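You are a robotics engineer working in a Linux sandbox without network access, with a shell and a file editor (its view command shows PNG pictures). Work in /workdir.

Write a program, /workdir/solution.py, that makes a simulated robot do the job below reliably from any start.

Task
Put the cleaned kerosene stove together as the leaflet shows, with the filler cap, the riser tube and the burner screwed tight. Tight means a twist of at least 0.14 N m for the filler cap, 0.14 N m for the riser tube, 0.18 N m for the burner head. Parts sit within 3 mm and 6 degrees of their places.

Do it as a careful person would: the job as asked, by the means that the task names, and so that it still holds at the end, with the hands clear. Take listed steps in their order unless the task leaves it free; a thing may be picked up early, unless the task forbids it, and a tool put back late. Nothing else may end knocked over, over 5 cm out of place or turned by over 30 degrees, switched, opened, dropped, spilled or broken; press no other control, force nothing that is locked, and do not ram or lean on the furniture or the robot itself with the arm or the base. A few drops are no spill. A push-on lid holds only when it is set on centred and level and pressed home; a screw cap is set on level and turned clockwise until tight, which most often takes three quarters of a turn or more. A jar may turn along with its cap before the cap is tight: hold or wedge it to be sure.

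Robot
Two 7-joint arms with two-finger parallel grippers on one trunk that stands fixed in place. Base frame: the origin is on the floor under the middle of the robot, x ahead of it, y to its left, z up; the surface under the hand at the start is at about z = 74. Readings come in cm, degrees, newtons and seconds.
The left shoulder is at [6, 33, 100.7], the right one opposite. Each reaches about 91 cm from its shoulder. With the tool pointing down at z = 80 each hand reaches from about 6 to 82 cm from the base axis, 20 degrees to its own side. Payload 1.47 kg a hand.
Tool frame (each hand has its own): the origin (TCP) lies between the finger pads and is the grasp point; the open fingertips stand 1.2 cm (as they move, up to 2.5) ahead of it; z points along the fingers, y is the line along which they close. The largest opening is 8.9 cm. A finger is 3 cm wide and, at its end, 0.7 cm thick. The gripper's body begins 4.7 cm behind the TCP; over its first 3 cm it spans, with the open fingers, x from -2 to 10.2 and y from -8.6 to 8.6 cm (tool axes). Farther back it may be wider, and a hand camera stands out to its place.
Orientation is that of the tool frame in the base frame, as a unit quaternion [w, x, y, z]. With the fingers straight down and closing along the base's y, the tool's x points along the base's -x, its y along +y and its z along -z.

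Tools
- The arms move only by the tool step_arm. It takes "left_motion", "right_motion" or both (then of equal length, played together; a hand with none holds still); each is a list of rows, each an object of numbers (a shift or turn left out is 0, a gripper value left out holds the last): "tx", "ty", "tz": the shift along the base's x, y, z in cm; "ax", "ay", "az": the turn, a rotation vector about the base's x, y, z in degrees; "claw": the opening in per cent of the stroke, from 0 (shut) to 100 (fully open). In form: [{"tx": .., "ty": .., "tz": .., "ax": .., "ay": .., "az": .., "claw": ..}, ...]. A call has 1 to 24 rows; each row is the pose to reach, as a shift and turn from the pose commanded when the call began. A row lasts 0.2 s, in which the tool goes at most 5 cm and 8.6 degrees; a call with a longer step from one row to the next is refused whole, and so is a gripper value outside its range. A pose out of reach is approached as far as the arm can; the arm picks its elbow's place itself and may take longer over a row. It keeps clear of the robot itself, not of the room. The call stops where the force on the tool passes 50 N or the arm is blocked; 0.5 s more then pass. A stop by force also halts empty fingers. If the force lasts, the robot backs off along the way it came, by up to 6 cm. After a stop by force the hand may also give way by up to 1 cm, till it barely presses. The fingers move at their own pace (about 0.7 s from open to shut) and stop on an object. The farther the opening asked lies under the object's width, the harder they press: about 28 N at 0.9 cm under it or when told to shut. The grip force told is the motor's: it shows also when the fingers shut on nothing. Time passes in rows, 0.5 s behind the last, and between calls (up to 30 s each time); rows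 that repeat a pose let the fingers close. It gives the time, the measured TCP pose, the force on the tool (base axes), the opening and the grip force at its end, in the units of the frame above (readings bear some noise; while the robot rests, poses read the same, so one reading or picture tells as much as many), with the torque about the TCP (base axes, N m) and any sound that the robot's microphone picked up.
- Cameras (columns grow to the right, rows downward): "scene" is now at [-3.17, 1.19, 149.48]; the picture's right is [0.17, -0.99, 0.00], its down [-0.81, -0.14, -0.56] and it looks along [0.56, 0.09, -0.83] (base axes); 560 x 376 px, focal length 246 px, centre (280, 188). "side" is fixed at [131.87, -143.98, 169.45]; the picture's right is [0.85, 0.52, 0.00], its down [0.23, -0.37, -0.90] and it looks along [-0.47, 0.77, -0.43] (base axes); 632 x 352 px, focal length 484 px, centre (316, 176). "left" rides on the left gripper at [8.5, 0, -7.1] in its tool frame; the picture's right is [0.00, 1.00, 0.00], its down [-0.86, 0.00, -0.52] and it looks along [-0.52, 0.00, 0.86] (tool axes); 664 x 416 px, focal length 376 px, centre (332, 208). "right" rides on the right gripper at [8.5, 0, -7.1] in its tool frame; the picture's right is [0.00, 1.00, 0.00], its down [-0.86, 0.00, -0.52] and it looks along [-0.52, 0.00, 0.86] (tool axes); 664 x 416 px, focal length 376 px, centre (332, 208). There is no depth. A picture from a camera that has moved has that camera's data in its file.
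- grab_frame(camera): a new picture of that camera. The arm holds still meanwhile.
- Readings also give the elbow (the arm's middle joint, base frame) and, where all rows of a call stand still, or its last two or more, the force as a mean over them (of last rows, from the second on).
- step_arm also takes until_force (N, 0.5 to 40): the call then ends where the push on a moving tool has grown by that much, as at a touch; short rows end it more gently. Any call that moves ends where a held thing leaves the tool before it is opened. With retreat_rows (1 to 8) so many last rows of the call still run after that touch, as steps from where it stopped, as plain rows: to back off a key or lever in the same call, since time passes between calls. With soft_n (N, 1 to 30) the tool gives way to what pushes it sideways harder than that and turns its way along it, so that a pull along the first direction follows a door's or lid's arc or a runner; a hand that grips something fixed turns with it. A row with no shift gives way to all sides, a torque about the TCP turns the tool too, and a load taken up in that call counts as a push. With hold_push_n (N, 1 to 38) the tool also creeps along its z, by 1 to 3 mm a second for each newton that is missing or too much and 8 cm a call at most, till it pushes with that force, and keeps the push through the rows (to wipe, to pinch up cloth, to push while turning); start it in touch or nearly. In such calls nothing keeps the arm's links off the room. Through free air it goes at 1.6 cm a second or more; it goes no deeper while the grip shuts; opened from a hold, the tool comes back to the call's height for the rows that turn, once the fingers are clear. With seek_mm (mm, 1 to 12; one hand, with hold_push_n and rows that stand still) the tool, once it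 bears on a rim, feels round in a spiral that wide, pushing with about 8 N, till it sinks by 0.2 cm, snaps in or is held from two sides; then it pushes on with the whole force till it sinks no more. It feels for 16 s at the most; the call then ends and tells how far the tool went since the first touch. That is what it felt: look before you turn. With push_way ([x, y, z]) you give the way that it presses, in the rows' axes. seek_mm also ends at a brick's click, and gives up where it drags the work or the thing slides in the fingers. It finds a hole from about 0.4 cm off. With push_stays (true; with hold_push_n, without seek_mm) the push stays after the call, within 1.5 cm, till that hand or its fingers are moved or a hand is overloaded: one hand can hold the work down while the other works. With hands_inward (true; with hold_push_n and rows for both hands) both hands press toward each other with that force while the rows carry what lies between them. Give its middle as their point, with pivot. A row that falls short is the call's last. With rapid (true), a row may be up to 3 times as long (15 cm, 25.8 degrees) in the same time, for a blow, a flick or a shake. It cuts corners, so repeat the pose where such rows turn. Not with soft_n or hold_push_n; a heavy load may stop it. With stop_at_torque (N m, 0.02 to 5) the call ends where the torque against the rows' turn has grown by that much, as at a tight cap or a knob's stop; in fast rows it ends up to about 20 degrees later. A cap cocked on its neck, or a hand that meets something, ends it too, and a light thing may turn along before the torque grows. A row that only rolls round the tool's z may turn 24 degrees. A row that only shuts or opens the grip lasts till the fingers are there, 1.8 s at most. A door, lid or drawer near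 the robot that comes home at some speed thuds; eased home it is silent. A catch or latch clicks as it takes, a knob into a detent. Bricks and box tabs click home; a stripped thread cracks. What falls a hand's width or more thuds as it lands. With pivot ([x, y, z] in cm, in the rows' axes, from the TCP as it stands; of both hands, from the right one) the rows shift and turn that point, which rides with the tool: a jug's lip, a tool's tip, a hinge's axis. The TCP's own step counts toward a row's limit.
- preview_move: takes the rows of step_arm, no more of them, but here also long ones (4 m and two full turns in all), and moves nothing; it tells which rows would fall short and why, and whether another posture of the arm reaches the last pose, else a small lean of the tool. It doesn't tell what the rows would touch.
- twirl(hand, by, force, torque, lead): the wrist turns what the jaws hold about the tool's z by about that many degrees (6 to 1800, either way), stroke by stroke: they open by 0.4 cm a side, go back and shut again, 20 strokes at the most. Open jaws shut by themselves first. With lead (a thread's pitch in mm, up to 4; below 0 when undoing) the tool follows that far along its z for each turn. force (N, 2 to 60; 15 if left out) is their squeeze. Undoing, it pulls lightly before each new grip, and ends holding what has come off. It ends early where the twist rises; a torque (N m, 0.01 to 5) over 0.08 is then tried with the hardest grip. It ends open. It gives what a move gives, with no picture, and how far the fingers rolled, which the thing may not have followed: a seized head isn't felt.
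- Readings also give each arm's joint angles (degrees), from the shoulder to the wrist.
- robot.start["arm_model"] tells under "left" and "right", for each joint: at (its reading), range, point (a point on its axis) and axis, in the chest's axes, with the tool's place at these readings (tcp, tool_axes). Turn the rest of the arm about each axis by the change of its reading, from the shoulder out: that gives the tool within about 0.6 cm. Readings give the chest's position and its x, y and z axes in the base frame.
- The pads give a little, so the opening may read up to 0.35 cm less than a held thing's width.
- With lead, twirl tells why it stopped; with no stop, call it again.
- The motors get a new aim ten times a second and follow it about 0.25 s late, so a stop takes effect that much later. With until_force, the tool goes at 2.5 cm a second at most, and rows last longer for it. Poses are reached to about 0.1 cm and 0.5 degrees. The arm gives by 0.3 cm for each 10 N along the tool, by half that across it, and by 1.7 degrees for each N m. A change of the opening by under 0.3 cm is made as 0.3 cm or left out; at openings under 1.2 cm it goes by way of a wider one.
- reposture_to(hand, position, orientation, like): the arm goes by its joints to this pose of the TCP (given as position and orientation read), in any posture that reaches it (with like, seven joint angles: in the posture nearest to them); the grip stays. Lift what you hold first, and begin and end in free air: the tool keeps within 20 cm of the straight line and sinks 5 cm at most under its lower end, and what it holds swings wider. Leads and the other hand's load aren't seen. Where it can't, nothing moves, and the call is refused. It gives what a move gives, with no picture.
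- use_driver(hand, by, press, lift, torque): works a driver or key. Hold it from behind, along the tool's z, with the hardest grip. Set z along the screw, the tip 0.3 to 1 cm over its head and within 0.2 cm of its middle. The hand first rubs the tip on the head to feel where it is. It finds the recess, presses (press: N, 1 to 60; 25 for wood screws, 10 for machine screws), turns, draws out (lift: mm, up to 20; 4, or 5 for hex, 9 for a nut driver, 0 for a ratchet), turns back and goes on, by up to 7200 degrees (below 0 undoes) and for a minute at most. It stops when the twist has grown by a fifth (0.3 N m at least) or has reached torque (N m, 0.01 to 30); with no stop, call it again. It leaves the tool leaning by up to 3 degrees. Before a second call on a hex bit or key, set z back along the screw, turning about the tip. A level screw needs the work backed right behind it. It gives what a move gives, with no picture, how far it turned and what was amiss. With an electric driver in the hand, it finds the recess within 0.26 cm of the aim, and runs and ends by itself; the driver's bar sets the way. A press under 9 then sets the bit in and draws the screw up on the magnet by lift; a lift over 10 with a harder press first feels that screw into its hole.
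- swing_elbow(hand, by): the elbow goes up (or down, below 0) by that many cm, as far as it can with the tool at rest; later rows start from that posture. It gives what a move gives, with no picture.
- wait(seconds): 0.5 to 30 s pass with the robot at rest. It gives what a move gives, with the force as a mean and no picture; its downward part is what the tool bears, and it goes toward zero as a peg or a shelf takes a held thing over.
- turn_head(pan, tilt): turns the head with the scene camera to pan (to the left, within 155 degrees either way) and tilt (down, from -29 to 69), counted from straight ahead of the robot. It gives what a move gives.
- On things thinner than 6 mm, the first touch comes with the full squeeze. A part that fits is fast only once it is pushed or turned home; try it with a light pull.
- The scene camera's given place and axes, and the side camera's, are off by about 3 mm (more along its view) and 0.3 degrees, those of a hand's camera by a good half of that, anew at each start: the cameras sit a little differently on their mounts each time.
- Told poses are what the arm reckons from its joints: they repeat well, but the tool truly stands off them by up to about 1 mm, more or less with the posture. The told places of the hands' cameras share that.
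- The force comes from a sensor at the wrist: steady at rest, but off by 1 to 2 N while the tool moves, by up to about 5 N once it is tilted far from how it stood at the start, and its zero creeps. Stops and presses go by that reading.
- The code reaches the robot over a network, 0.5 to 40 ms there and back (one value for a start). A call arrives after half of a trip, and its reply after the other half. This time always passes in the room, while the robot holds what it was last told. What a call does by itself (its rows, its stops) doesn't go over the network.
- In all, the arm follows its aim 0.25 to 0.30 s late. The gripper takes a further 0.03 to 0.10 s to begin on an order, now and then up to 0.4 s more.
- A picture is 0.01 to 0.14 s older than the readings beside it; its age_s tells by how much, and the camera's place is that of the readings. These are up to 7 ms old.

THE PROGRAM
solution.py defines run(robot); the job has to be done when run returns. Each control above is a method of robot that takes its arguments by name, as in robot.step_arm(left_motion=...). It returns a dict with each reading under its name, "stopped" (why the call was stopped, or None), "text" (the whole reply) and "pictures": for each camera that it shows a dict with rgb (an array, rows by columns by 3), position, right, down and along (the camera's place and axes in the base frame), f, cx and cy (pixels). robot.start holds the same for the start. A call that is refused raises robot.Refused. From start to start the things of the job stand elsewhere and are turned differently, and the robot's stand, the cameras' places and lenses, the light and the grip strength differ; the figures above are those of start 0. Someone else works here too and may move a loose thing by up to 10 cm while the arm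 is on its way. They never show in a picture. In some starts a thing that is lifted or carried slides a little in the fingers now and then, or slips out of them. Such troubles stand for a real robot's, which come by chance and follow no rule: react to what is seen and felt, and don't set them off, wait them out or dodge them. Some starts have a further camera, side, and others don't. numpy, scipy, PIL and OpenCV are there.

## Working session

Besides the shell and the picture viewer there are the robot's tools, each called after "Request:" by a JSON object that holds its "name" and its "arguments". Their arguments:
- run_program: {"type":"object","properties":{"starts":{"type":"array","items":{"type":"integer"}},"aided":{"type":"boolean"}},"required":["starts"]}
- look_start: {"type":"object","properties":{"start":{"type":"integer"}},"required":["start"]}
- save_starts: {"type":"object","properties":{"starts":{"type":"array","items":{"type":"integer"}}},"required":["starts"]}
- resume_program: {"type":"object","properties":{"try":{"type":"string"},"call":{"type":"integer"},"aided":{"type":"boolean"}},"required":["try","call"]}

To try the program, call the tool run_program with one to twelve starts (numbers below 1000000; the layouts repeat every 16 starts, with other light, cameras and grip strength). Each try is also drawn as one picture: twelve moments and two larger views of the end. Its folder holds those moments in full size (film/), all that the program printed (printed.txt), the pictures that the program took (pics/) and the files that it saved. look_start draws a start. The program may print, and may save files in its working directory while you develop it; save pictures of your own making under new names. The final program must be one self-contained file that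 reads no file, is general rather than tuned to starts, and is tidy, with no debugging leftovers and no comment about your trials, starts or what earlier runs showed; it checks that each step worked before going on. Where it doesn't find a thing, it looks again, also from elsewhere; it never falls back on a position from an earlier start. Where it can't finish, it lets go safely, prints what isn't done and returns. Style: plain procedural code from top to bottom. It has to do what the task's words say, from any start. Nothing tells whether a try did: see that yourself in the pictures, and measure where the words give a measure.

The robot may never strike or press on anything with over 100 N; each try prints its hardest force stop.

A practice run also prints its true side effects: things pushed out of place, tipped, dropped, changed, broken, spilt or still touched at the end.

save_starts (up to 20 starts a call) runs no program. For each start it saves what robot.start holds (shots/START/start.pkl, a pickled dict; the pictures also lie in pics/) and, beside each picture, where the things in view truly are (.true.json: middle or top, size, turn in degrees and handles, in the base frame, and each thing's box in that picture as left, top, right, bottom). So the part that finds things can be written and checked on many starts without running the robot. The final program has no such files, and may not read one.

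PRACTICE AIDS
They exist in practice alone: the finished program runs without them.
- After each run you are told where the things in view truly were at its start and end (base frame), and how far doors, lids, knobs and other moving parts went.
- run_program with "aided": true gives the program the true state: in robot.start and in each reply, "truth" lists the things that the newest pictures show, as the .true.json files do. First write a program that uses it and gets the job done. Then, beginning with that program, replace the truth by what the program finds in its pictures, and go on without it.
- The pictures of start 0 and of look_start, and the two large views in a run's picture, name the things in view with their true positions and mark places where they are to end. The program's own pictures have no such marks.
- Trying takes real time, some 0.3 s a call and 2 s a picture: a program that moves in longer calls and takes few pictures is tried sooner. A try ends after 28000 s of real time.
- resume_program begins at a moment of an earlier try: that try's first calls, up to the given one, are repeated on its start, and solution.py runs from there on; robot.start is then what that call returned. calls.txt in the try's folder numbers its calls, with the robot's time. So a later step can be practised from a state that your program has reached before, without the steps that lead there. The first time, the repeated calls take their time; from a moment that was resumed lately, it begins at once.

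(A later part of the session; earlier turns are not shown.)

```bash
cd /workdir && cat src/40_arms.py src/45_camera.py src/50_travel.py
```

```text
# ---------------------------------------------------------------------- arms

HANDS = ('left', 'right')
CAMERA_AXES = Rotation.from_matrix(np.array([[0, 1, 0], [-0.8563, 0, -0.5165], [-0.5165, 0, 0.8563]]).T).as_matrix()
SHOULDERS = {'left': np.array([6, 33, 100.7]), 'right': np.array([6, -33, 100.7])}
STROKE = 8.89


def other(hand):
    return HANDS[1 - HANDS.index(hand)]


class Trouble(Exception):
    """A step did not work out; the message says which."""


def call(control, **arguments):
    """Works one of the robot's controls and checks that the hands still hold their loads."""
    STATE['now'] = getattr(STATE['robot'], control)(**arguments)
    for hand in HANDS:
        name = STATE[hand]['load']
        if name and gap(hand) < STATE[hand]['held at'] - min(0.45, 0.6 * STATE[hand]['held at']):
            STATE[hand]['load'] = None
            STATE['fallen'][name] = POSES[name], tool(hand) @ STATE[hand]['grip']
            STATE['lost'].add(name)
            raise Trouble('the %s slipped out of the fingers' % name)
    return STATE['now']


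def reading(hand, what):
    return np.array(STATE['now'][hand + '_' + what], float)


def gap(hand):
    return float(reading(hand, 'finger_gap'))


def told_pose(hand):
    return frame(Rotation.from_quat(np.roll(reading(hand, 'orientation'), -1)).as_matrix(), reading(hand, 'position'))


def tool(hand):
    """The tool's pose, in the same reckoning as the hand's last picture."""
    return STATE[hand]['bias'] @ told_pose(hand)


def pointing_down(azimuth, p=(0, 0, 0)):
    """The tool pose with the fingers straight down and the camera toward the azimuth."""
    return frame(rot(Z, azimuth) @ rot(X, 180), p)


def upright(T):
    """The tool pose swung so that the fingers point straight down."""
    return frame(swing(T[:3, 2], -Z) @ T[:3, :3], T[:3, 3])


def forward(hand, q):
    """The tool's pose, the joints' axes and points on them, for the joint angles q."""
    model = STATE['robot'].start['arm_model'][hand]
    R, t = np.eye(3), np.array(STATE['robot'].start['chest position'])
    axes, points = np.array(model['axis']), np.array(model['point'])
    for i, change in enumerate(np.radians(q - np.array(model['at']))):
        after = R @ cv2.Rodrigues(axes[i] * change)[0]
        at = R @ points[i] + t
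        R, t = after, at - after @ points[i]
        axes[i], points[i] = R @ axes[i], at
    return frame(R @ np.array(model['tool_axes']).T, R @ model['tcp'] + t), axes, points


def limits(hand):
    return np.array(STATE['robot'].start['arm_model'][hand]['range']).T


def inverse(hand, T, q, relax=25, spare=4):
    """Joint angles near q that reach T, eased toward a plain posture; None if there are none."""
    low, high = limits(hand)
    q = np.array(q, float)
    for i in range(relax + 12):
        now, axes, points = forward(hand, q)
        error = np.r_[(T[:3, 3] - now[:3, 3]) / 30, cv2.Rodrigues(T[:3, :3] @ now[:3, :3].T)[0].ravel()]
        if i >= relax and np.linalg.norm(error) < 2e-3:
            return q if (q > low + spare).all() and (q < high - spare).all() else None
        J = np.r_[np.cross(axes, now[:3, 3] - points).T / 30, axes.T]
        solve = J.T @ np.linalg.inv(J @ J.T + 1e-3 * np.eye(6))
        step = solve @ error
        if i < relax:
            pull = np.maximum(low + 30 - q, 0) - np.maximum(q - high + 30, 0) - q * [0, 0, 0.3, 0, 0.05, 0, 0]
            step += (np.eye(7) - solve @ J) @ np.radians(pull)
        q += np.degrees(step * min(1, 0.5 / (np.abs(step).max() + 1e-9)))
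        if i < relax:
            q[4::2] = (q[4::2] + 180) % 360 - 180
    return None


def posture(hand, T):
    """Plain elbow-up joint angles for the tool pose T, or None."""
    side = 1 if hand == 'right' else -1
    wrist = apply(T, [0, 0, -24]) - SHOULDERS[hand]
    if np.linalg.norm(wrist) > 80:
        return None
    toward = heading(wrist)
    roll = (side * (toward - heading(upright(T)[:3, 0])) + 180) % 360 - 180
    q = inverse(hand, T, [side * toward, -10, 0, 120, 0, 70, roll])
    if q is None or abs(q[4]) < 115:
        return q
    flipped = inverse(hand, T, [*q[:4], q[4] - 180 * np.sign(q[4]), -q[5], q[6] - 180 * np.sign(q[6])])
    return q if flipped is None else flipped


def between(A, B, share):
    R = Rotation.from_rotvec(rotvec(B[:3, :3] @ A[:3, :3].T) * share, degrees=True).as_matrix()
    return frame(R @ A[:3, :3], A[:3, 3] + share * (B[:3, 3] - A[:3, 3]))


def distance(A, B):
    """The shift and the turn from one pose to another."""
    return np.linalg.norm(A[:3, 3] - B[:3, 3]), np.linalg.norm(rotvec(B[:3, :3] @ A[:3, :3].T))


def row(move=(0, 0, 0), spin=(0, 0, 0), opening=None):
    values = dict(zip(('tx', 'ty', 'tz', 'ax', 'ay', 'az'), map(float, np.r_[move, spin])))
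    if opening is not None:
        values['claw'] = float(np.clip(100 * opening / STROKE, 0, 100))
    return values


def ordered(hand):
    """The pose that the next rows count from: the one that the tool was last sent to, if it is there."""
    off, turned = distance(STATE[hand]['sent'], told_pose(hand))
    return STATE[hand]['sent'] if off < 0.15 and turned < 0.6 else told_pose(hand)


def play(hand, rows, **options):
    start, last = ordered(hand), list(rows[-1].values())
    reply = call('step_arm', **{hand + '_motion': rows}, **options)
    end = frame(cv2.Rodrigues(np.radians(last[3:6]))[0] @ start[:3, :3], start[:3, 3] + last[:3])
    STATE[hand]['sent'] = told_pose(hand) if reply['stopped'] else end
    return reply


def move(hand, T, pace=2.5, opening=None, **options):
    """Moves the tool straight to T at pace cm a row. Returns why it did not get there, or None."""
    start = STATE[hand]['bias'] @ ordered(hand)
    way, spin = T[:3, 3] - start[:3, 3], rotvec(T[:3, :3] @ start[:3, :3].T)
    count = int(max(1, np.linalg.norm(way) / pace + 0.99, np.linalg.norm(spin) / 7 + 0.99))
    shares = np.r_[0, np.arange(1, count + 1) / count, 1]
    if pace > 1 and count > 1:
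        shares = np.r_[0, np.arange(0.4, count) / count, 1, 1]
    for k in range(0, len(shares) - 1, 24):
        reply = play(hand, [row(way * s, spin * s, opening) for s in shares[k + 1:k + 25] - shares[k]], **options)
        if reply['stopped']:
            return reply['stopped']
    return 'it fell short' if distance(tool(hand), T)[0] > 1 else None


def set_gap(hand, opening):
    play(hand, [row(opening=opening)] * 2)

# ------------------------------------------------------------------- cameras

TOLD_MOUNT = {'left': frame(CAMERA_AXES, (8.53, 0, -7.12)), 'right': frame(CAMERA_AXES, (8.53, 0, -6.95))}


def look(hand):
    """Takes a picture with the hand's camera."""
    picture = STATE['robot'].grab_frame(camera=hand)['pictures'][hand]
    axes = Rotation.from_matrix(np.array([picture['right'], picture['down'], picture['along']]).T).as_matrix()
    T = frame(axes, picture['position']) @ np.linalg.inv(TOLD_MOUNT[hand])
    STATE[hand]['bias'] = T @ np.linalg.inv(told_pose(hand))
    rgb = cv2.GaussianBlur(picture['rgb'].astype(np.float32), (0, 0), 0.6)
    hiders = [(finger_shape(gap(hand)), T), (knuckle_shape(gap(hand)), T)]
    if STATE[hand]['load']:
        hiders.append((SHAPES[kind(STATE[hand]['load'])], T @ STATE[hand]['grip']))
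    return {'rgb': rgb, 'T': T @ STATE[hand]['mount'], 'f': picture['f'], 'tool': T, 'hand': hand, 'gap': gap(hand),
            'hiders': hiders, 'centre': np.array([picture['cx'], picture['cy']]) - 0.5, 'fresh': np.ones_like(rgb[..., 0]), 'cues': {}}


def calibrate(hand, views):
    """Finds how the camera sits on its mount from the fingers' outlines at several openings."""
    seen = [{**view, 'T': TOLD_MOUNT[hand], 'hiders': [(view['hiders'][1][0], np.eye(4))], 'shape': view['hiders'][0][0]} for view in views]
    centre = shift(TOLD_MOUNT[hand][:3, 3])
    for view in seen:
        view['shape'] = {**view['shape'], 'V': view['shape']['V'] - centre[:3, 3]}
    tries = [fit(None, centre @ shift(dx, 0, dz), seen, [0.25] * 3 + [0.17] * 3, (12, 7, 4, 2, 2), centre, True)
             for dx, dz in ((0, 0), (0.25, 0.25), (-0.25, -0.25))]
    T, support = max(tries, key=lambda t: t[1])
    STATE[hand]['mount'] = centre @ np.linalg.inv(T) @ TOLD_MOUNT[hand]
    for view in views:
        view['T'] = view['tool'] @ STATE[hand]['mount']
    return support


def camera_pose(hand, target, azimuth, slant, range_):
    """The tool pose that puts the camera range_ from the target, on the azimuth's side and slant from above it."""
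    R = rot(Z, azimuth) @ rot(Y, slant - 31.1) @ rot(X, 180)
    eye = np.asarray(target, float) - R @ CAMERA_AXES[:, 2] * range_
    return frame(R, eye - R @ TOLD_MOUNT[hand][:3, 3])

# -------------------------------------------------------------------- travel

NOTHING = np.array([[500.0, 0, 0]])
PARKED = {'left': pointing_down(-90, (24, 52, 112)), 'right': pointing_down(90, (24, -52, 112))}
MARGINS = np.array([0.1, 0.1, 0.15, 0.15, 0.4, 0.4, 0.8, 0.8, 0.8, 1.2])


def hand_points(T, opening):
    boxes = [np.mgrid[tuple(slice(a, b, 1j * (2 + (b - a) // 1.5)) for a, b in zip(*corners))] for corners in hand_boxes(opening)]
    return apply(T, np.vstack([grid.reshape(3, -1).T for grid in boxes]))


def arm_points(hand, q, opening):
    """Points on the hand and the arm for the joint angles q."""
    T, _, joints = forward(hand, q)
    line = np.vstack([np.linspace(joints[a], joints[b], n) for a, b, n in ((1, 3, 7), (3, 4, 10), (4, 6, 4))] +
                     [np.linspace(joints[1], joints[1] - 25 * Z, 6)])
    ball = [6 * unit(d) for d in np.mgrid[-1:2, -1:2, -1:2].reshape(3, -1).T]
    return np.r_[hand_points(T, opening), (line[:, None] + ball).reshape(-1, 3)]


def things(*but):
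    """Points on all that is on the table, but for the named things."""
    but = [*but, *(STATE[hand]['load'] for hand in HANDS)]
    return np.vstack([STATE['clutter']] + [apply(T, POINTS[kind(name)]) for name, T in POSES.items() if name not in but])


def obstacles(hand):
    """Points on what the hand must keep clear of: the things, the other arm and its load."""
    beside, name = other(hand), STATE[other(hand)]['load']
    load = apply(tool(beside) @ STATE[beside]['grip'], POINTS[kind(name)]) if name else NOTHING
    return np.r_[things(), arm_points(beside, reading(beside, 'joint angles'), gap(beside)), load]


def surroundings(hand, *but):
    """A search tree of what the hand must keep clear of once the other one is parked, but for the named things."""
    return cKDTree(np.r_[things(*but), arm_points(other(hand), posture(other(hand), PARKED[other(hand)]), STROKE)])


def clearance(T, opening, points):
    """How far the hand at T is from the points and the table, beyond a margin for each of its parts."""
    boxes = hand_boxes(opening)
    own = apply(np.linalg.inv(T), points)
    own = own[(np.abs(own - [0, 0, -12]) < [14, 13, 19]).all(1), None]
    apart = np.maximum(boxes[:, 0] - own, own - boxes[:, 1]).max(2).min(0, initial=4)
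    above = T[2, 3] + np.minimum(boxes[:, 0] * T[2, :3], boxes[:, 1] * T[2, :3]).sum(1) - TABLE
    return (np.minimum(apart, above) - MARGINS).min()


def arm_clearance(hand, q, tree):
    """How far the forearm and the wrist are from the things, the table and the other shoulder's column."""
    T, _, joints = forward(hand, q)
    forearm = np.r_[np.linspace(joints[3], joints[4], 8), np.linspace(joints[4], joints[6], 3)]
    away = np.r_[forearm, apply(T, np.outer([0, -10, -20, -28], Z))] - SHOULDERS[other(hand)]
    column = np.linalg.norm(away - np.clip(away[:, 2:], -25, 9) * Z, axis=1).min()
    return min(tree.query(forearm, distance_upper_bound=20)[0].min() - 7, forearm[:, 2].min() - TABLE - 7, column - 20)


def mishaps(hand, T):
    """How often the hand has failed to get to a pose like T."""
    return sum(distance(T, P)[0] < 6.5 and distance(T, P)[1] < 20 for P in STATE[hand]['missed'])


def slack(name):
    """How far a part may slide in the fingers."""
    return 4.0 if name in LEGS else 1.0


def room_at(hand, T, opening, tree, sliding=False):
    """The clearance of the hand and its load, if asked also after a slide."""
    room, name = clearance(T, opening, tree.data), STATE[hand]['load']
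    if name:
        points = apply(T @ STATE[hand]['grip'], POINTS[kind(name)][::4])
        points = np.r_[points, points - slack(name) * Z] if sliding else points
        room = min(room, tree.query(points, distance_upper_bound=4)[0].min(), points[:, 2].min() - TABLE)
    return room


def ease(hand, T, openings, tree):
    """How well the hand can work at T, with room around and above it and the wrist far from its stops.

    None if it cannot.
    """
    if angle(T[:3, 2], -Z) > 82:
        return None
    room = min(clearance(T, opening, tree.data) for opening in openings)
    q = posture(hand, T) if room > 0 else None
    if q is None or arm_clearance(hand, q, tree) < 1:
        return None
    back = T @ shift(0, 0, -5)
    if posture(hand, back) is None or min(clearance(shift(0, 0, up) @ back, max(openings), tree.data) for up in (0, 5, 12)) < 0.9:
        return None
    rolled, stretched = (q[6] / 220) ** 4, (np.linalg.norm(T[:3, 3] - SHOULDERS[hand]) / 110) ** 4
    folded, straight_wrist = (max(q[3] - 155, 0) / 25) ** 2, max(30 - abs(q[5]), 0) / 60
    return min(room, 0.3) - rolled - stretched - folded - straight_wrist - (angle(T[:3, 2], -Z) / 120) ** 2 - 0.5 * mishaps(hand, T)


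def room_between(hand, a, b, tree):
    """The least clearance of the arm, the hand and its load on the way between two postures; it gives up under 0.8.

    A way that swings wide or low, or tips the load about, has none, because the robot would not take it.
    """
    steps = np.linspace(0, 1, int(np.abs(b - a) @ [0.5, 0.5, 0.4, 0.4, 0.2, 0.2, 0.1]) + 2)
    A, B = forward(hand, a)[0], forward(hand, b)[0]
    line, least = np.linspace(A[:3, 3], B[:3, 3], 30), 9
    for share in np.concatenate([steps[k::4] for k in (2, 0, 1, 3)]):
        q = a + share * (b - a)
        T = forward(hand, q)[0]
        if np.linalg.norm(line - T[:3, 3], axis=1).min() > 18 or T[2, 3] < line[:, 2].min() - 4:
            return 0
        if STATE[hand]['load'] and angle(A[2, :3], T[2, :3]) + angle(T[2, :3], B[2, :3]) > angle(A[2, :3], B[2, :3]) + 35:
            return 0
        least = min(least, room_at(hand, T, gap(hand), tree, True), arm_clearance(hand, q, tree))
        if least < 0.8:
            break
    return least


def exits(hand, T, opening, tree, q=None):
    """Poses straight above T, and from a tight spot also aslant, as far as there is room and reach.

    Each comes with its posture, which follows on from q if that is given.
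    """
    found, room = [], room_at(hand, T, opening, tree)
    aslant = [-T[:3, 2]] + [unit(rot(Z, a) @ X + 0.5 * Z) for a in range(0, 360, 60)]
    for way, lengths in [(Z, (0, 3, 6, 10, 15, 21, 28, 36))] + [(way, (1.5, 3, 5)) for way in aslant if room < 0.8]:
        for length in lengths:
            P = shift(length * way) @ T
            there = posture(hand, P) if q is None else inverse(hand, P, q, 0, 0) if length else q
            if there is None or room_at(hand, P, opening, tree) < min(room, 0.5) - 0.2:
                break
            found.append((P, there))
    return found


def detours(hand, A, B):
    """Lists of (pose, posture) to pass between A and B: none, one aside, or two with the fingers down to unwind the wrist."""
    halfway, across = between(A, B, 0.5), unit(np.cross(B[:3, 3] - A[:3, 3], Z))
    poses = [shift(across * aside + Z * up) @ P for P in ([halfway, upright(halfway)] if halfway[2, 2] > -0.95 else [halfway])
             for aside in (0, 10, -10, 20, -20) for up in (4, 12, 20, 28)]
    found = [[]] + [[(P, q)] for P in poses for q in [posture(hand, P)] if q is not None]
    for up in (8, 18) if STATE[hand]['load'] and max(A[2, 2], B[2, 2]) > -0.95 else ():
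        ends = ([shift(0, 0, up) @ upright(T) @ turn(Z, roll) for roll in (0, 50, -50)] for T in (A, B))
        firsts, seconds = ([(P, q) for P in some for q in [posture(hand, P)] if q is not None] for some in ends)
        found += [[first, second] for first in firsts for second in seconds]
    return found


def clear_ways(hand, T, opening, tree, lowest):
    """Yields ways to T that go up, across, perhaps by a detour, and down, as lists of (pose, posture).

    They begin and end at the two lowest heights or above, as far as the arm reaches.
    """
    start = tool(hand)
    ends = exits(hand, start, gap(hand), tree, reading(hand, 'joint angles')), exits(hand, T, opening, tree)
    rises, falls = ([end for end in some if end[0][2, 3] > z - 0.5] or some[-1:] for some, z in zip(ends, lowest))
    ways = [[a, *detour, b] for detour in detours(hand, start, T) for a in rises for b in falls]
    lengths = [np.linalg.norm(np.diff([start[:3, 3], *(P[:3, 3] for P, _ in way), T[:3, 3]], axis=0), axis=1).sum() + 6 * len(way)
               for way in ways]
    rooms, narrow = {}, []
    for k in np.argsort(lengths):
        while narrow and lengths[k] > lengths[narrow[0]] + 30:
            yield ways[narrow.pop(0)]
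        room = 9
        for a, b in zip(ways[k], ways[k][1:]):
            if room >= 0.8 and (id(a), id(b)) not in rooms:
                rooms[id(a), id(b)] = room_between(hand, a[1], b[1], tree)
            room = min(room, rooms.get((id(a), id(b)), 0))
        if room >= 2:
            yield ways[k]
        elif room >= 0.8:
            narrow.append(k)
    yield from (ways[k] for k in narrow)


def jump(hand, T, q):
    """Takes the arm by its joints to T. Returns whether it got there."""
    told = np.linalg.inv(STATE[hand]['bias']) @ T
    try:
        call('reposture_to', hand=hand, position=told[:3, 3].tolist(), like=q.tolist(),
             orientation=np.roll(Rotation.from_matrix(told[:3, :3]).as_quat(), 1).tolist())
    except STATE['robot'].Refused:
        return False
    STATE[hand]['sent'] = told
    return distance(tool(hand), T)[0] < 1


def glide(hand, T, tree):
    """Takes the tool straight to T, if there is room and reach. Returns whether it got there."""
    start = tool(hand)
    if min(room_at(hand, between(start, T, share), gap(hand), tree, True) for share in np.linspace(0, 1, 40)) < 0.8:
        return False
    way = [row(T[:3, 3] - start[:3, 3], rotvec(T[:3, :3] @ start[:3, :3].T))]
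    return 'fall short' not in STATE['robot'].preview_move(**{hand + '_motion': way})['text'] and not move(hand, T)


def go(hand, T, opening=None):
    """Takes the tool to T over or round what is in the way, and sets the opening before it comes down."""
    tree, heights = cKDTree(obstacles(hand)), np.array([tool(hand)[2, 3], T[2, 3]])
    for higher, skipped in (((0, 0), 0), ((3, 3), 0), ((6, 6), 0), ((10, 10), 0), ((10, 15), 3), ((0, 0), 6), ((0, 0), 20)):
        way = next(islice(clear_ways(hand, T, opening or gap(hand), tree, heights + higher), skipped, None), None)
        if way is None:
            continue
        if distance(tool(hand), way[0][0])[0] > 0.3:
            move(hand, way[0][0])
        if all(jump(hand, P, q) or glide(hand, P, tree) for P, q in way[1:]):
            if opening and abs(opening - gap(hand)) > 0.15:
                set_gap(hand, opening)
            if distance(tool(hand), T)[0] < 0.3 or not move(hand, T):
                return
            break
    STATE[hand]['missed'].append(T)
    raise Trouble('the %s hand did not get through' % hand)


def park(hand):
    if distance(tool(hand), PARKED[hand])[0] > 3:
        go(hand, PARKED[hand])


def engage(hand):
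    """Makes room for the hand by putting the other one aside."""
    park(other(hand))
    STATE['engaged'] = hand
```

```bash
cd /workdir && cat src/55_survey.py src/57_fallen.py
```

```text
# ------------------------------------------------------------ finding things

STATIONS = {'right': [(44, -33, 90, 12), (34, -18, 0, 22), (44, 0, -80, 15), (55, -14, 140, 22)],
            'left': [(48, 42, -90, 12), (36, 26, 0, 22), (46, 8, 80, 15), (57, 30, -140, 22)]}
LARGE = ('rack', 'board', 'tank', 'pan ring')
SMALL = ('filler cap', 'spirit cup', 'burner head', 'riser tube', 'flame cap', 'flame ring', 'pump plunger')
TOP = np.mgrid[16:84:0.8, -56:62:0.8].reshape(2, -1).T
SURE, FOUND, LIKELY = 0.5, 0.35, 0.3   # merits of a sighting


def centre_of(name):
    return apply(POSES[name], middle(kind(name)))


def near(centre, radius):
    spots = np.mgrid[-radius:radius + 0.1:0.6, -radius:radius + 0.1:0.6].reshape(2, -1).T
    return spots[np.linalg.norm(spots, axis=1) <= radius] + centre[:2]


def vacant(name, spots):
    """The spots that no other thing is known to take up."""
    others = [apply(T, POINTS[kind(thing)]) for thing, T in POSES.items() if thing != name]
    points = np.vstack([p[(p[:, 2] > TABLE + PLATE + 0.3) & (p[:, 2] < TABLE + 6)] for p in others])
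    spots = spots[cKDTree(points[:, :2]).query(spots, distance_upper_bound=1)[0] > 0.7]
    return spots[cKDTree(STATE['clutter'][:, :2]).query(spots, distance_upper_bound=2)[0] > 1.5]


def find_clutter(views, least):
    """Points that fill the large, light things which are no part of the stove, such as the leaflet.

    Those that cover less than least cm2 are left out.
    """
    grid = np.mgrid[30:105:2, -70:70:2, TABLE + 0.5:TABLE + 29:2].transpose(1, 2, 3, 0)
    seen, empty = np.zeros((2, *grid.shape[:3]), bool)
    for view in views:
        maps = cues(view, 1).reshape(*view['rgb'].shape[:2], -1)
        light = (maps[..., BRASS] > 0.5) | (maps[..., DARK] < np.median(maps[..., DARK][maps[..., PLAIN] > 0]) - 0.7)
        light = cv2.morphologyEx(np.float32(light), cv2.MORPH_CLOSE, np.ones((25, 25)))
        u = project(view, grid)[0]
        plain = cues_at(view, 1, np.moveaxis(u, -1, 0))[..., PLAIN] > 0
        seen |= plain
        empty |= plain & (sample(light, u) < 0.5)
    feet = grid[:, :, 0]
    stove = cKDTree(np.vstack([apply(T, POINTS[kind(name)])[:, :2] for name, T in POSES.items()]))
    footprint = ndimage.binary_opening((seen & ~empty)[..., 0] & (stove.query(feet[..., :2])[0] > 3), np.ones((3, 3)))
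    labels = ndimage.label(footprint)[0]
    footprint &= 4 * np.bincount(labels.ravel())[labels] >= least
    return np.r_[grid[footprint[..., None] & ~empty], NOTHING]


def overview(hand):
    """Pictures of the hand's half of the table from high above it, from other places each time."""
    engage(hand)
    aside = rot(Z, 130 * STATE['surveys']) @ X * 6 * (STATE['surveys'] > 0)
    views = []
    for (x, y, azimuth, slant), opening in zip(STATIONS[hand], (STROKE, 6.5, 4.0, STROKE)):
        go(hand, camera_pose(hand, aside + (x, y, TABLE), azimuth, slant, 45), opening)
        views.append(look(hand))
    return views


def place_stove(T):
    """Takes T as the tank's pose, and moves all that is on it along."""
    change = T @ np.linalg.inv(POSES.get('tank', T))
    POSES.update({name: change @ POSES[name] for name in STATE['mounted']}, tank=T)


def find_all(views):
    """Finds all that is not on the stove yet. Returns whether the tank and the rack are known."""
    for name in LARGE + SMALL:
        if name == SMALL[0]:
            if not {'tank', 'rack'} <= POSES.keys():
                return False
            POSES.update({leg: POSES['rack'] @ slot for leg, slot in zip(LEGS, RACK_SLOTS) if leg not in STATE['taken']})
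            STATE['clutter'] = find_clutter(views, 160)
        if name not in STATE['mounted'] and not (name == 'tank' and name in POSES and find_stove(views)):
            T, merit = candidates(name, views, TOP if name in LARGE else vacant(name, TOP))[0]
            if merit > LIKELY or name not in (*POSES, 'tank', 'rack'):
                place_stove(T) if name == 'tank' else POSES.update({name: T})
                note(name, merit)
    STATE['clutter'] = find_clutter(views, 36)
    return True


def survey():
    """Looks over the whole table with both hands and finds the things on it."""
    views = []
    for hand in HANDS:
        views += overview(hand)
        if not STATE['surveys']:
            calibrate(hand, views[-4:])
    STATE['surveys'] += 1
    if not find_all(views):
        raise Trouble('the tank and the rack were not both found')
    STATE['overview'] = [{**view, 'cues': {}} for view in views]


def among(name, views):
    """The views with all the things that may hide the named one."""
    but = (name, *PLATES, *(STATE[hand]['load'] for hand in HANDS))
    others = [(SHAPES[kind(thing)], T) for thing, T in POSES.items() if thing not in but]
    return [{**view, 'hiders': view['hiders'] + others} for view in views]


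def viewpoints(hand, name):
    """Two tool poses from which the hand sees a thing from different sides, and their merit, which is -9 if there are none."""
    range_, slant = {'pan ring': (32, 30), 'leg': (30, 45), 'tank': (34, 25)}.get(kind(name), (22, 35))
    tree, poses, azimuth = surroundings(hand), {}, heading(tool(hand)[:3, 0])
    opening = gap(hand) if STATE[hand]['load'] else STROKE
    for aside in range(-180, 180, 30):
        for cost, (farther, flatter) in enumerate(((0, 0), (5, -10), (0, 15), (11, -20), (8, 20), (0, 30), (18, -25), (28, -25))):
            T = camera_pose(hand, centre_of(name), azimuth + aside, slant + flatter, range_ + farther)
            merit = ease(hand, T, [opening], tree) if room_at(hand, T, opening, tree) > 2.2 else None
            if merit is not None:
                poses[aside] = (merit - cost / 8, T)
                break
    pairs = [(poses[a][0] + poses[b][0] - abs(a) / 1000 - abs(abs(a - b) - 90) / 100, a, b)
             for a in poses for b in poses if 0 < abs(a - b) <= 150]
    merit, *sides = max(pairs, default=[-9])
    return merit, [poses[aside][1] for aside in sides]


def look_at(name):
    """Two pictures of a thing from different sides, taken by the hand that is best placed."""
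    plans = {hand: viewpoints(hand, name) for hand in HANDS}
    hand = max(HANDS, key=lambda hand: plans[hand][0] + 0.3 * (hand == STATE['engaged']))
    if not plans[hand][1]:
        raise Trouble('neither hand can look at the %s' % name)
    engage(hand)
    views = []
    for T in plans[hand][1]:
        go(hand, T, None if STATE[hand]['load'] else STROKE)
        views.append(look(hand))
    return views


def best_fit(shape, starts, views, spread, reach, likely=1):
    """The best of the fits from several starting poses, of which the first few are more likely than the others."""
    fits = [fit(shape, T, views, spread, reach) for T in starts]
    return fits[np.argmax([support + 0.035 * (k < likely) + 0.015 * (k == 0) for k, (_, support) in enumerate(fits)])]


def polish(name, T, views, steps, spread, reach=(4, 2.5, 2)):
    """Fits a part from T and from poses shifted by the steps either way, since thin walls have edges close together."""
    starts = [T] + [shift(side * step) @ T for step in steps for side in (1, -1)]
    return best_fit(SHAPES[kind(name)], starts, views, spread, reach)


def refit(name, T, views):
    """Fits a part that does not lie on the ground, allowing that it sits higher than was thought, or askew."""
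    ups = [T @ shift(0, 0, up) for up in (0, 0.5, 1.1)]
    lean = min(10, 60 / np.ptp(SHAPES[kind(name)]['V'], axis=0).max())
    starts = ups + [ups[1] @ turn(rot(Z, a) @ X, lean) for a in range(0, 360, 90)]
    spread = [0.25, 0.25, 0.3, lean / 2, lean / 2, 0.01 if name in PROFILES else 3]
    return best_fit(SHAPES[kind(name)], starts, among(name, views), spread, (8, 4, 2.5, 2))


def propped(name):
    """Whether a part was last seen in the rack or on the stove."""
    return name in STATE['fallen'] or (abs(POSES[name][2, 2]) > 0.9 if name in LEGS else centre_of(name)[2] > TABLE + 6)


def sight(name):
    """Finds a loose part anew: where it was last seen, then round there, then on the whole table."""
    for _ in range(4):
        if name in STATE['lost']:
            recover(name)
        views, before = look_at(name), centre_of(name)
        T, merit = refit(name, POSES[name], views) if propped(name) else candidates(kind(name), views, near(before, 1.8))[0]
        if merit < (LIKELY if propped(name) else SURE):
            T, merit = max(candidates(kind(name), views, vacant(name, near(before, 14)))[:1] + [(T, merit)], key=lambda f: f[1])
        if merit > LIKELY:
            POSES[name] = T
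        if merit > LIKELY and abs(T[2, 2]) < 0.995:
            POSES[name] = polish(name, T, among(name, views), 0.3 * np.eye(3), [0.3] * 3 + [3] * 3)[0]
        if name in STATE['fallen']:
            POSES[name] = settled(name, POSES[name])
        note(name, merit)
        moved = np.linalg.norm(centre_of(name) - before)
        if merit > LIKELY and moved < 0.5 or merit > 0.42 and moved < 3:
            return
        if merit <= LIKELY and name in STATE['taken']:
            STATE['fallen'].setdefault(name, (POSES[name], POSES[name]))
            STATE['lost'].add(name)
        elif merit <= LIKELY:
            survey()
    raise Trouble('the %s was not found' % name)


def find_stove(views, but=None):
    """Fits the tank, with the parts that sit firmly on it but the named one, to the views. Returns whether they show it there."""
    before, firm = POSES['tank'], ['tank'] + [name for name in STATE['mounted'] if name in SMALL and name != but]
    loose = [(SHAPES[kind(name)], POSES[name]) for name in STATE['mounted'] if name not in firm]
    shape = mesh(*[(apply(np.linalg.inv(before) @ POSES[name], V), F) for name in firm for V, F in SOLIDS[name]])
    level = frame(rot(Z, heading(before[:3, 0])), [*before[:2, 3], TABLE])
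    T, support = best_fit(shape, [level @ turn(Z, a) for a in (0, 6, -6, 12, -12)],
                          [{**view, 'hiders': view['hiders'] + loose} for view in views], [0.4, 0.4, 0.1, 0.05, 0.05, 3], (8, 4, 2.5, 2))
    if support > 0.25:
        place_stove(T)
    note('tank', support)
    return support > 0.25


def seek_stove():
    """Looks for the tank round where it was last seen."""
    for _ in range(2):
        views = look_at('tank')
        T, merit = candidates('tank', views, near(centre_of('tank'), 13))[0]
        if merit > 0.2:
            place_stove(T)
        if find_stove(views):
            return
    raise Trouble('the tank was not found')
# -------------------------------------------------------------- fallen parts


def relief(name):
    """A function that gives, over any points, the height of the top of all known things but the named one."""
    def cells(points):
        return tuple(np.clip((points[..., k] + 100) / 0.6, 0, 399).astype(int) for k in (0, 1))

    points, heights = things(name), np.full((400, 400), TABLE)
    np.maximum.at(heights, cells(points), points[:, 2])
    return lambda points: heights[cells(points)]


def look_again(before):
    """Takes a picture from the same place as an earlier one. Only what has changed in it counts as fresh."""
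    engage(before['hand'])
    go(before['hand'], before['tool'], before['gap'])
    view = look(before['hand'])
    return changes(view, before)


def changes(view, before):
    pixels = np.moveaxis(np.indices(view['fresh'].shape)[::-1], 0, -1)
    new, old = np.log(view['rgb'] + 80), np.log(sample(before['rgb'], project(before, on_level(view, pixels, TABLE))[0]) + 80)
    old += np.median(new - old, (0, 1))
    beyond = np.maximum(new - cv2.dilate(old, np.ones((3, 3))), cv2.erode(old, np.ones((3, 3))) - new).max(2)
    return {**view, 'fresh': cv2.dilate(np.float32(cv2.blur(beyond, (3, 3)) > 0.04), np.ones((7, 7)))}


def unexplained(name, view):
    """The view without the edges of all other known things."""
    fresh = np.ones_like(view['fresh'])
    for thing in POSES.keys() - {name}:
        front = [hider for hider in among(thing, [view])[0]['hiders'] if hider[1] is not POSES[name]]
        columns, rows = np.int32(outline({**view, 'hiders': front}, SHAPES[kind(thing)], POSES[thing], 1.5)[1] + 0.5).T
        fresh[rows, columns] = 0
    return {**view, 'fresh': view['fresh'] * cv2.erode(fresh, np.ones((5, 5))), 'cues': {}}


def climb(name, views, centres, rotations, rounds):
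    """Lets many poses of a thing's middle climb, each on its own, to likelier ones, and drops the worst round by round.

    Returns the poses that are left and differ, the best first.
    """
    chance, size = np.random.default_rng(0), np.ptp(SHAPES[name]['V'], axis=0).max()
    for count, tries, width, blur in rounds:
        change = chance.normal(0, width, (count, tries, 6)) * np.repeat([0.5, 1.6 / size], 3)
        change[:, 0] = 0
        centres = (centres[:count, None] + change[..., :3]).reshape(-1, 3)
        rotations = np.repeat(rotations[:count], tries, 0) @ Rotation.from_rotvec(change[..., 3:].reshape(-1, 3)).as_matrix()
        score = likeness(name, views, centres, rotations, blur, 1 + (blur > 2)).reshape(count, tries)
        best = (np.argmax(score, 1) + tries * np.arange(count))[np.argsort(-score.max(1))]
        centres, rotations = centres[best], rotations[best]
    found, axes = [], [2] if name in PROFILES else [0, 2]
    for centre, R in zip(centres, rotations):
        T = frame(R, centre - R @ middle(name))
        if all(distance(T, P)[0] > 1 or max(angle(R[:, k], P[:3, k]) for k in axes) > 20 for P in found):
            found.append(T)
    return found


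def tumbled(name, views, spots):
    """Likely poses of a part that lies where it was thought to, or near one of the spots, on or against things and turned in any way."""
    shape, chance, top = kind(name), np.random.default_rng(), relief(name)
    blur = 3 if name in SMALL else 6
    centres, rotations, scores = [], [], []
    for R in Rotation.random(400, random_state=chance).as_matrix():
        there = np.c_[spots[chance.choice(len(spots), 400)], np.zeros(400)]
        points = (POINTS[shape][::1 + len(POINTS[shape]) // 100] - middle(shape)) @ R.T
        there[:, 2] = (top(points + there[:, None]) - points[:, 2]).max(1) - 0.2
        centres, rotations = centres + [there], rotations + [np.broadcast_to(R, (400, 3, 3))]
        scores.append(likeness(shape, views, there, rotations[-1], blur, 2))
    order = np.argsort(-np.concatenate(scores))
    found = [POSES[name]]
    found += climb(shape, views, np.vstack(centres)[order], np.vstack(rotations)[order],
                   [(2000, 15, 1.5, blur), (1000, 20, 1, 3), (500, 30, 0.7, 3), (250, 40, 0.5, 2), (120, 50, 0.35, 1)])
    if name in LEGS:
        ways = np.array([T @ shift(0, 0, 9.5) @ turn(X, flip) @ turn(Z, roll) @ shift(0, 0, slide - 9.5)
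                         for T in found[:5] for flip in (0, 180) for roll in range(0, 360, 30) for slide in (-3, -1.5, 0, 1.5, 3)])
        found = climb(shape, views, (ways @ [*middle(shape), 1])[:, :3], ways[:, :3, :3],
                      [(len(ways), 30, 0.7, 2), (len(ways) // 2, 40, 0.5, 2), (60, 100, 0.3, 1), (40, 100, 0.2, 1)])
    return found[:8]


def locate(name, views, spot):
    """The likeliest pose of a part that fell over the spot, and its merit. It may lie anywhere on the ground, or propped up near by."""
    shape, views, found = kind(name), [unexplained(name, view) for view in views], []
    flat = [T for T, _ in candidates(shape, views, TOP)]
    for k, T in enumerate(flat + tumbled(name, views, near(spot, 14 if name in SMALL else 20))):
        if name.endswith('ring') and T[2, 2] < 0:
            T = T @ shift(2 * middle(shape)) @ turn(X, 180)
        T, support = fit(SHAPES[shape], T, among(name, views), [0.4] * 3 + [6] * 3, (6, 3, 2))
        like = likeness(shape, views, apply(T, middle(shape))[None], T[None, :3, :3], 1)[0]
        log('   guess', k < len(flat), apply(T, middle(shape)), T[:3, 2], round(support, 2), round(like, 2))
        found.append((T, np.sqrt(support * max(like, 0)) + 0.03 * (k < len(flat))))
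    return max(found, key=lambda f: f[1])


def recover(name):
    """Finds a part that has fallen: back where it was, on its seat, or elsewhere, which a closer look then has to bear out."""
    source, left = STATE['fallen'][name]
    points = apply(left, POINTS[kind(name)])
    POSES[name] = shift(0, 0, min((relief(name)(points) - points[:, 2]).max(), 0)) @ left
    spot, views = centre_of(name), look_at(name)
    T, merit = max((refit(name, T, views) for T in (source, rest_on_seat(name))), key=lambda f: f[1])
    if merit < FOUND:
        views += [look_again(view) for view in STATE['overview']]
        for _ in range(3):
            T, merit = locate(name, views, spot)
            if merit < 0.2 or np.linalg.norm(apply(T, middle(kind(name))) - centre_of(name)) < 1:
                break
            POSES[name] = T
            views += look_at(name)
    if merit < LIKELY:
        raise Trouble('the %s was not found' % name)
    POSES[name] = T
    STATE['lost'].remove(name)


def settled(name, T):
    """The pose of a part at rest on the ground, if it all but lies so; else T, raised a little if it dips into the ground."""
    spot, points = apply(T, middle(kind(name)))[:2], POINTS[kind(name)]
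    for rest in rests(kind(name)):
        P = laid(name, spot, swing(T[:3, :3] @ rest[2], Z) @ T[:3, :3])
        if np.abs(apply(P, points) - apply(T, points)).max() < 0.45:
            return P
    return shift(0, 0, np.clip(laid(name, spot, T[:3, :3])[2, 3] - T[2, 3], 0, 0.3)) @ T
```

```bash
cd /workdir && cat src/60_grasp.py
```

```text
# ------------------------------------------------------------------ grasping

# Grips: the width, the height of the grip's middle, how far the fingertips reach beyond it,
# and by how much the tool may lean off the part's axis.
GRIPS = {'filler cap': [(2.86, 0.95, 0.5, (0,)), (2.86, 0.9, 0.3, (30, 45, 60, 75)), (2.86, 0.55, 0.15, (115, 130, 145))],
         'pump plunger': [(2.38, 6.45, 1.0, (0, 20, 40)), (2.38, 6.45, 0.25, (60, 75, 90, 115, 140))],
         'riser tube': [(2.64, 1.1, 0.65, (0,)), (2.64, 1.15, 0.4, (35, 65, 75, 90)), (2.64, 1.15, 0.1, (45, 55))],
         'spirit cup': [(5.38, 0.7, 0.45, (0,)), (5.38, 0.9, 0.3, (35, 50)), (5.38, 0.25, 0.15, (130, 145))],
         'burner head': [(4.18, 4.15, 0.5, (0,)), (5.36, 3.35, 0.9, (20, 35, 50, 65, 90, 150)), (5.36, 3.1, 0.45, (115, 125, 135))],
         'flame ring': [(4.98, 1.1, 0.6, (0,)), (4.98, 1.2, 0.25, (20, 35, 50))],
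         'flame cap': [(2.36, 1.75, 0.4, (0,)), (3.38, 1.1, 0.3, (30, 50, 65, 90, 125, 150))],
         'leg': [(0.48, 15.5, 1.9, (0, 20, 35)),
                 *((width, height, reach, leans) for height in (10, 6.5, 3, 13.5)
                   for width, reach, leans in ((0.98, 0.1, (90,)), (0.98, -0.97, (55, 125)), (0.48, 0.3, (90,)), (0.48, -0.7, (55, 125))))],
         'pan ring': [(2.7, 0.55, 1.0, (0,)), (2.7, 0.55, 0.35, (0,))]}
PROBES = [(0, 0), (0, 0.08), (0, -0.08), (0.28, 0), (-0.28, 0), (0, 0.16), (0, -0.16), (0.28, 0.1), (-0.28, -0.1),
          (0.28, -0.1), (-0.28, 0.1), (0.55, 0), (-0.55, 0), (0, 0.25), (0, -0.25)]


def grasp(name, grip, lean, roll=0):
    """A tool pose in the part's frame: rolled about the part's axis and leaning off it about the jaws' line."""
    width, height, reach, _ = grip
    return (shift(0, 7.54 * (name == 'pan ring'), height) @ turn(Z, roll) @ turn(X, 180) @ turn(Y, lean)
            @ shift(0, 0, reach - fingertip(width)))


def grasps(name):
    """All grasps of a part as (awkwardness, tool pose, width), the easiest first.

    A grasp is awkward as far as it leans, or if it hides a leg's arm from the camera.
    A small part may also be taken by its ends, or with the edges of the fingers.
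    """
    found = []
    for grip in GRIPS[kind(name)]:
        rolls = (0, 180) if name == 'pan ring' else (0,) if name in PROFILES else (0, 180) if grip[0] < 0.6 else (90, 270)
        found += [(abs(lean) + 100 * (name in LEGS and roll == 180 and abs(lean) < 45), grasp(name, grip, lean, roll), grip[0])
                  for lean in sorted({side * lean for lean in grip[3] for side in (1, -1)}) for roll in rolls]
    if name in SMALL:
        length, (_, plain, width) = 2 * middle(name)[2], found[0]
        found += [(90, shift(0, 0, length / 2) @ turn(X, 90) @ shift(0, 0, 0.4 - fingertip(length)), length)]
        found += [(160, plain @ shift(aside, 0, 0), width) for aside in (0.9, -0.9)]
    return sorted(found, key=lambda f: f[0])


def alike(name, P):
    """The poses that differ from P only by a roll of a round part, and are worth trying."""
    if name not in PROFILES:
        return [P]
    level = frame(rot(Z, heading(P[:3, 2])) @ rot(Y, angle(P[:3, 2], Z)), P[:3, 3])
    return [level @ turn(Z, roll) for roll in range(0, 360, 15)]


def way_out(P):
    """The direction in which a part at P is lifted."""
    return P[:3, 2] if P[2, 2] > 0.7 else Z


def can_lift(hand, T, way, width, tree):
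    return (all(clearance(shift(length * way) @ T, width, tree.data) > least for length, least in ((2, 0), (4, 0.3), (6, 0.8), (9, 0.8)))
            and posture(hand, shift(8.7 * way) @ T) is not None)


def ways_to_hold(hand, name, P, G, width, tree, spares):
    """The ways in which the jaws can shut or open on a part at P with the grasp G, as (ease, pose, opening), the best first."""
    for spare in spares:
        ways = [(ease(hand, Q @ G, (width + spare, width), tree), Q) for Q in alike(name, P)]
        ways = [(merit + 0.1 * spare, Q, width + spare) for merit, Q in ways
                if merit is not None and can_lift(hand, Q @ G, way_out(P), width, tree)]
        if ways:
            return sorted(ways, key=lambda way: -way[0])
    return []


def options(name, P, choices, trees, spares=(2.0, 1.4, 0.9, 0.6)):
    """Those of the choices (hand, number of the grasp) that work on a part at P, each with its ways."""
    every = grasps(name)
    found = {(hand, k): ways_to_hold(hand, name, P, *every[k][1:], trees[hand], spares) for hand, k in choices}
    return {choice: ways for choice, ways in found.items() if ways}


def sideways(name, G):
    """Whether the grasp G is one for a lying leg."""
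    return name in LEGS and G[2, 2] > -0.7


def endings(name, goal, choices, trees):
    """The options that put a part at goal. A leg that is held from the side, square and low, gets there by the other hand."""
    every = grasps(name)
    found = options(name, goal, [(hand, k) for hand, k in choices if not sideways(name, every[k][1])], trees, [0.8])
    takers = options(name, goal, [(hand, 0) for hand in HANDS if name in LEGS], trees, [0.8])
    for hand, k in choices:
        _, _, lean, height = every[k][1][2]
        if name in LEGS and abs(lean) < 0.1 and height < 11:
            found[hand, k] = [(height / 30 - (0.8 if (other(hand), 0) in takers else 3),)]
    return found


def best_plan(name, takes, puts):
    """The best of the options that serve both to take a part and to put it; its merit is -9 if there is none."""
    plans = [{'merit': -9}]
    for hand, k in sorted(takes.keys() & puts.keys()):
        (awkward, G, width), (merit, P, opening), ways = grasps(name)[k], takes[hand, k][0], puts[hand, k]
        plans.append({'merit': merit + ways[0][0] + 0.02 * min(len(ways), 5) - awkward / 300 - 0.3 * STATE['tried'][name, hand, k],
                      'hand': hand, 'number': k, 'pose': P, 'grasp': G, 'width': width, 'opening': opening})
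    return max(plans, key=lambda plan: plan['merit'])


def free_spots(name, cloud):
    """A few spots with even ground and room for the part, amid the things that stand on the table."""
    corners = np.vstack([apply(POSES[thing], SHAPES[thing]['V'])[:, :2] for thing in ('tank', *PLATES)])
    spots = TOP[Delaunay(corners).find_simplex(TOP) >= 0][::3]
    size = 3 if name in LEGS else np.ptp(SHAPES[name]['V'], axis=0).max() / 2 + 0.5
    rim = np.array([rot(Z, a) @ X * size for a in range(0, 360, 30)])
    even = np.ptp(ground(np.c_[spots, 0 * spots[:, 0]][:, None] + rim), axis=1) == 0
    room = cloud.query(spots)[0]
    merit = np.minimum(room, 10) - np.linalg.norm(spots - centre_of(name)[:2], axis=1) / 20
    chosen = []
    for i in np.argsort(-merit):
        if even[i] and room[i] > size + 0.5 and all(np.linalg.norm(spots[i] - spot) > 7 for spot in chosen):
            chosen.append(spots[i])
    return chosen[:5]


def places_to_lay(name):
    """Poses in which the part can be set down for a while, the most upright first."""
    points = things(name)
    cloud = cKDTree(points[points[:, 2] > TABLE + PLATE + 0.3, :2])
    spots = free_spots(name, cloud)
    steady = rests('leg')[:2] if name in LEGS else [rest for rest in rests(name) if rest[2, 2] > -0.6]
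    places = [laid(name, spot, rot(Z, yaw) @ rest) for rest in steady for spot in spots
              for yaw in range(0, 360, 360 if rest[2, 2] > 0.99 else 45)]
    slots = [POSES['rack'] @ slot for leg, slot in zip(LEGS, RACK_SLOTS) if leg == name]
    return [P for P in places if cloud.query(apply(P, POINTS[kind(name)])[:, :2])[0].min() > 0.8] + slots


def route(name, goal):
    """A plan that brings the part to goal, or else to a place from which it can be taken there.

    Returns the plan and that place, if there is one.
    """
    trees = {hand: surroundings(hand, name) for hand in HANDS}
    for most, good in ((0, 0.6), (180, -5)):
        choices = [(hand, k) for hand in HANDS for k, (awkward, _, _) in enumerate(grasps(name)) if awkward <= most]
        takes = options(name, POSES[name], choices, trees)
        plan = best_plan(name, takes, endings(name, goal, takes, trees))
        if plan['merit'] > good:
            return plan, None
    finals, routes = endings(name, goal, choices, trees), []
    for place in places_to_lay(name):
        plan = best_plan(name, takes, options(name, place, takes, trees, [0.8]))
        if plan['merit'] > -5 and len(routes) < 12:
            then = best_plan(name, options(name, place, finals, trees, [1.4]), finals)
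            if then['merit'] > -5:
                routes.append((plan['merit'] + then['merit'] + place[2, 2], plan, place))
    if routes:
        return max(routes, key=lambda way: way[0])[1:]
    raise Trouble('there is no way to take the %s' % name)


def take(name, plan):
    """Picks a part up, or takes it from the other hand, after a last look at it from just before the grasp."""
    hand, P, G, width = plan['hand'], plan['pose'], plan['grasp'], plan['width']
    go(hand, P @ G @ shift(0, 0, -5), min(plan['opening'] + 1, STROKE))
    view = look(hand)
    spread = [0.15, 0.15, 0.15, 0.7, 0.7, 0.01 if name in PROFILES else 1]
    T, support = polish(name, P, among(name, [view]), 0.25 * view['T'][:3, :2].T, spread, (7, 4, 2.5, 2))
    log('  last look', round(support, 2), T[:3, 3] - P[:3, 3], round(distance(T, P)[1], 1))
    if support < 0.22:
        raise Trouble('the %s is no longer where it was seen' % name)
    move(hand, T @ G @ shift(0, 0, -3.5), opening=plan['opening'])
    deeper = 0.3 * sideways(name, G)   # a lying leg is so flat that the fingertips must touch the ground
    move(hand, T @ G @ shift(0, 0, deeper), 1.0, until_force=4)
    reached = distance(tool(hand), T @ G @ shift(0, 0, deeper / 2))[0] < 0.3
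    if reached:
        set_gap(hand, max(width - 1.0, 0))
    log('took', name, reached, gap(hand), width, (np.linalg.inv(T @ G) @ tool(hand))[:3, 3])
    if not reached or abs(gap(hand) - width) > 0.4:
        set_gap(hand, plan['opening'])
        move(hand, T @ G @ shift(0, 0, -5))
        raise Trouble('the fingers missed the %s' % name)
    grip = np.linalg.inv(tool(hand)) @ T
    grip[1, 3] -= apply(grip @ G, [0, 0, 2])[1]
    STATE[hand].update({'load': name, 'grip': grip, 'held at': gap(hand)})
    STATE['taken'].add(name)
    if STATE[other(hand)]['load'] == name:
        let_go(other(hand))
    move(hand, shift(6 * way_out(T)) @ tool(hand))


def in_hand(hand, view):
    """Measures how the load sits in the fingers, where it may have slid or swung."""
    name, grip = STATE[hand]['load'], STATE[hand]['grip']
    shape = SHAPES[kind(name)]
    seen = {**view, 'T': STATE[hand]['mount'], 'hiders': [(hider, np.eye(4)) for hider, _ in view['hiders'][:2]]}
    pads = shift(0, 0, fingertip(gap(hand)) - 0.7)
    own = {**shape, 'V': apply(np.linalg.inv(pads) @ grip, shape['V']), 'N': shape['N'] @ grip[:3, :3].T}
    down = -view['tool'][2, :3] * [1, 0, 1]
    step = min(10, 50 / np.ptp(own['V'], axis=0).max())
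    slides = np.arange(0, slack(name) + 0.1, 0.5)
    starts = [shift(down * slide) @ pads @ turn(Y, step * k) for k in (0, 1, -1, 2, -2) for slide in slides]
    spread = [0.12, 0.05, 0.3, 1, 0.5, 1] if name in LEGS else [0.12, 0.05, 0.12, 4 if name == 'pan ring' else 1, 3, 1]
    T, support = best_fit(own, starts, [seen], spread, (8, 4, 2.5, 2), len(slides))
    log('in hand', round(support, 2), T[:3, 3] - pads[:3, 3], rotvec(T[:3, :3]))
    STATE[hand]['grip'] = T @ np.linalg.inv(pads) @ grip
    view['hiders'][2] = (shape, view['tool'] @ STATE[hand]['grip'])
    return support


def carry_to(hand, P):
    """The tool pose that puts the load at P."""
    return P @ np.linalg.inv(STATE[hand]['grip'])


def ways_to_put(hand, goal):
    name, G = STATE[hand]['load'], np.linalg.inv(STATE[hand]['grip'])
    return [way[1] for way in ways_to_hold(hand, name, goal, G, gap(hand) + 0.1, surroundings(hand), [0.7])]


def let_go(hand):
    name = STATE[hand]['load']
    POSES[name], STATE[hand]['load'] = tool(hand) @ STATE[hand]['grip'], None
    set_gap(hand, gap(hand) + 0.9)
    move(hand, tool(hand) @ shift(0, 0, -5))


def hand_over(hand):
    """Holds a leg, which it has by the side, aslant in free air for the other hand to take by the top. Returns that hand."""
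    name, taker, tree, meetings = STATE[hand]['load'], other(hand), cKDTree(things()), []
    _, G, width = grasps(name)[0]
    for x, y, z, yaw, roll in np.mgrid[38:55:8, -20:21:10, 86:101:7, 0:360:30, 0:360:90].reshape(5, -1).T:
        P = frame(rot(Z, yaw) @ rot(Y, 45) @ rot(Z, roll), (x, y, z)) @ shift(0, 0, -10)
        T = carry_to(hand, P)
        giving = ease(hand, T, [3], tree) if angle(T[:3, 2], -Z) < 60 and room_at(hand, T, 3, tree, True) > 2.2 else None
        if giving is not None:
            taking = ease(taker, P @ G, (width + 3, width), cKDTree(np.r_[tree.data, arm_points(hand, posture(hand, T), 3)]))
            if taking is not None:
                meetings.append((giving + taking - z / 200, T))
    if not meetings:
        raise Trouble('there is no room to hand the %s over' % name)
    engage(hand)
    log('meeting', len(meetings), round(max(m[0] for m in meetings), 2))
    go(hand, max(meetings, key=lambda meeting: meeting[0])[1])
    in_hand(hand, look(hand))
    take(name, {'hand': taker, 'pose': tool(hand) @ STATE[hand]['grip'], 'grasp': G, 'width': width, 'opening': width + 2})
    return taker


def load_from(hand, goal):
    """Where the load is, in the goal's frame."""
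    return (np.linalg.inv(goal) @ tool(hand) @ STATE[hand]['grip'])[:3, 3]


def lower(hand, goal, force):
    """Lowers the load along the goal's axis till it meets the force. Returns how far it is above the goal."""
    beyond = 0.15 if STATE[hand]['load'] == 'pan ring' else 0.6
    move(hand, carry_to(hand, goal @ shift(0, 0, -beyond)), 0.4, until_force=force)
    log('  lowered', round(load_from(hand, goal)[2], 2))
    return load_from(hand, goal)[2]


def probe(hand, goal, entry):
    """Lowers a long part into its hole, trying a little aside as long as it meets the rim. Returns whether it went in."""
    for dx, dy in PROBES:
        aside = goal @ shift(dx, dy, 0)
        move(hand, carry_to(hand, aside @ shift(0, 0, max(load_from(hand, goal)[2], entry) + 0.4)))
        height = lower(hand, aside, 3)
        if 1 < height < entry - 0.3:
            height = lower(hand, aside, 8)
        if height <= 1:
            return True
    return False


def feel(hand, goal):
    """Lowers a round part onto its seat, feeling round for the way in if it meets the rim. Returns whether it went in."""
    move(hand, carry_to(hand, goal @ shift(0, 0, load_from(hand, goal)[2])))
    if lower(hand, goal, 7) > 0.22:
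        play(hand, [row()] * 4, hold_push_n=9, seek_mm=4, push_way=(-goal[:3, 2]).tolist())
        log('seek', load_from(hand, goal))
    x, y, height = load_from(hand, goal)
    return height <= 0.22 or lower(hand, goal @ shift(x, y, 0), 7) <= 0.22


def insert(hand, goal, entry):
    """Brings the load straight down to the goal, which it begins to enter at the height entry, and lets go."""
    name = STATE[hand]['load']
    above = carry_to(hand, goal @ shift(0, 0, entry + slack(name) + 1))
    if np.linalg.norm(load_from(hand, goal)[:2]) > 2 or distance(tool(hand), above)[1] > 10:
        go(hand, above)
    if not (probe(hand, goal, entry) if entry > 2 else feel(hand, goal)):
        move(hand, shift(goal[:3, 2] * (entry + 2)) @ tool(hand))
        raise Trouble('the %s did not go in' % name)
    let_go(hand)


def lay_down(hand, places):
    """Sets the load down gently at the first of the places that the hand can reach."""
    name = STATE[hand]['load']
    engage(hand)
    for place in places:
        for P in ways_to_put(hand, shift(0, 0, 0.35) @ place)[:1]:
            in_rack = name in LEGS and P[2, 2] > 0.9
            go(hand, carry_to(hand, shift(0, 0, 8 if in_rack else 4) @ P))
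            in_hand(hand, look(hand))
            if in_rack:
                return insert(hand, place, 3)
            move(hand, carry_to(hand, shift(0, 0, -0.95) @ P), 0.4, until_force=3)
            return let_go(hand)
    raise Trouble('there is no place to lay the %s down' % name)
```

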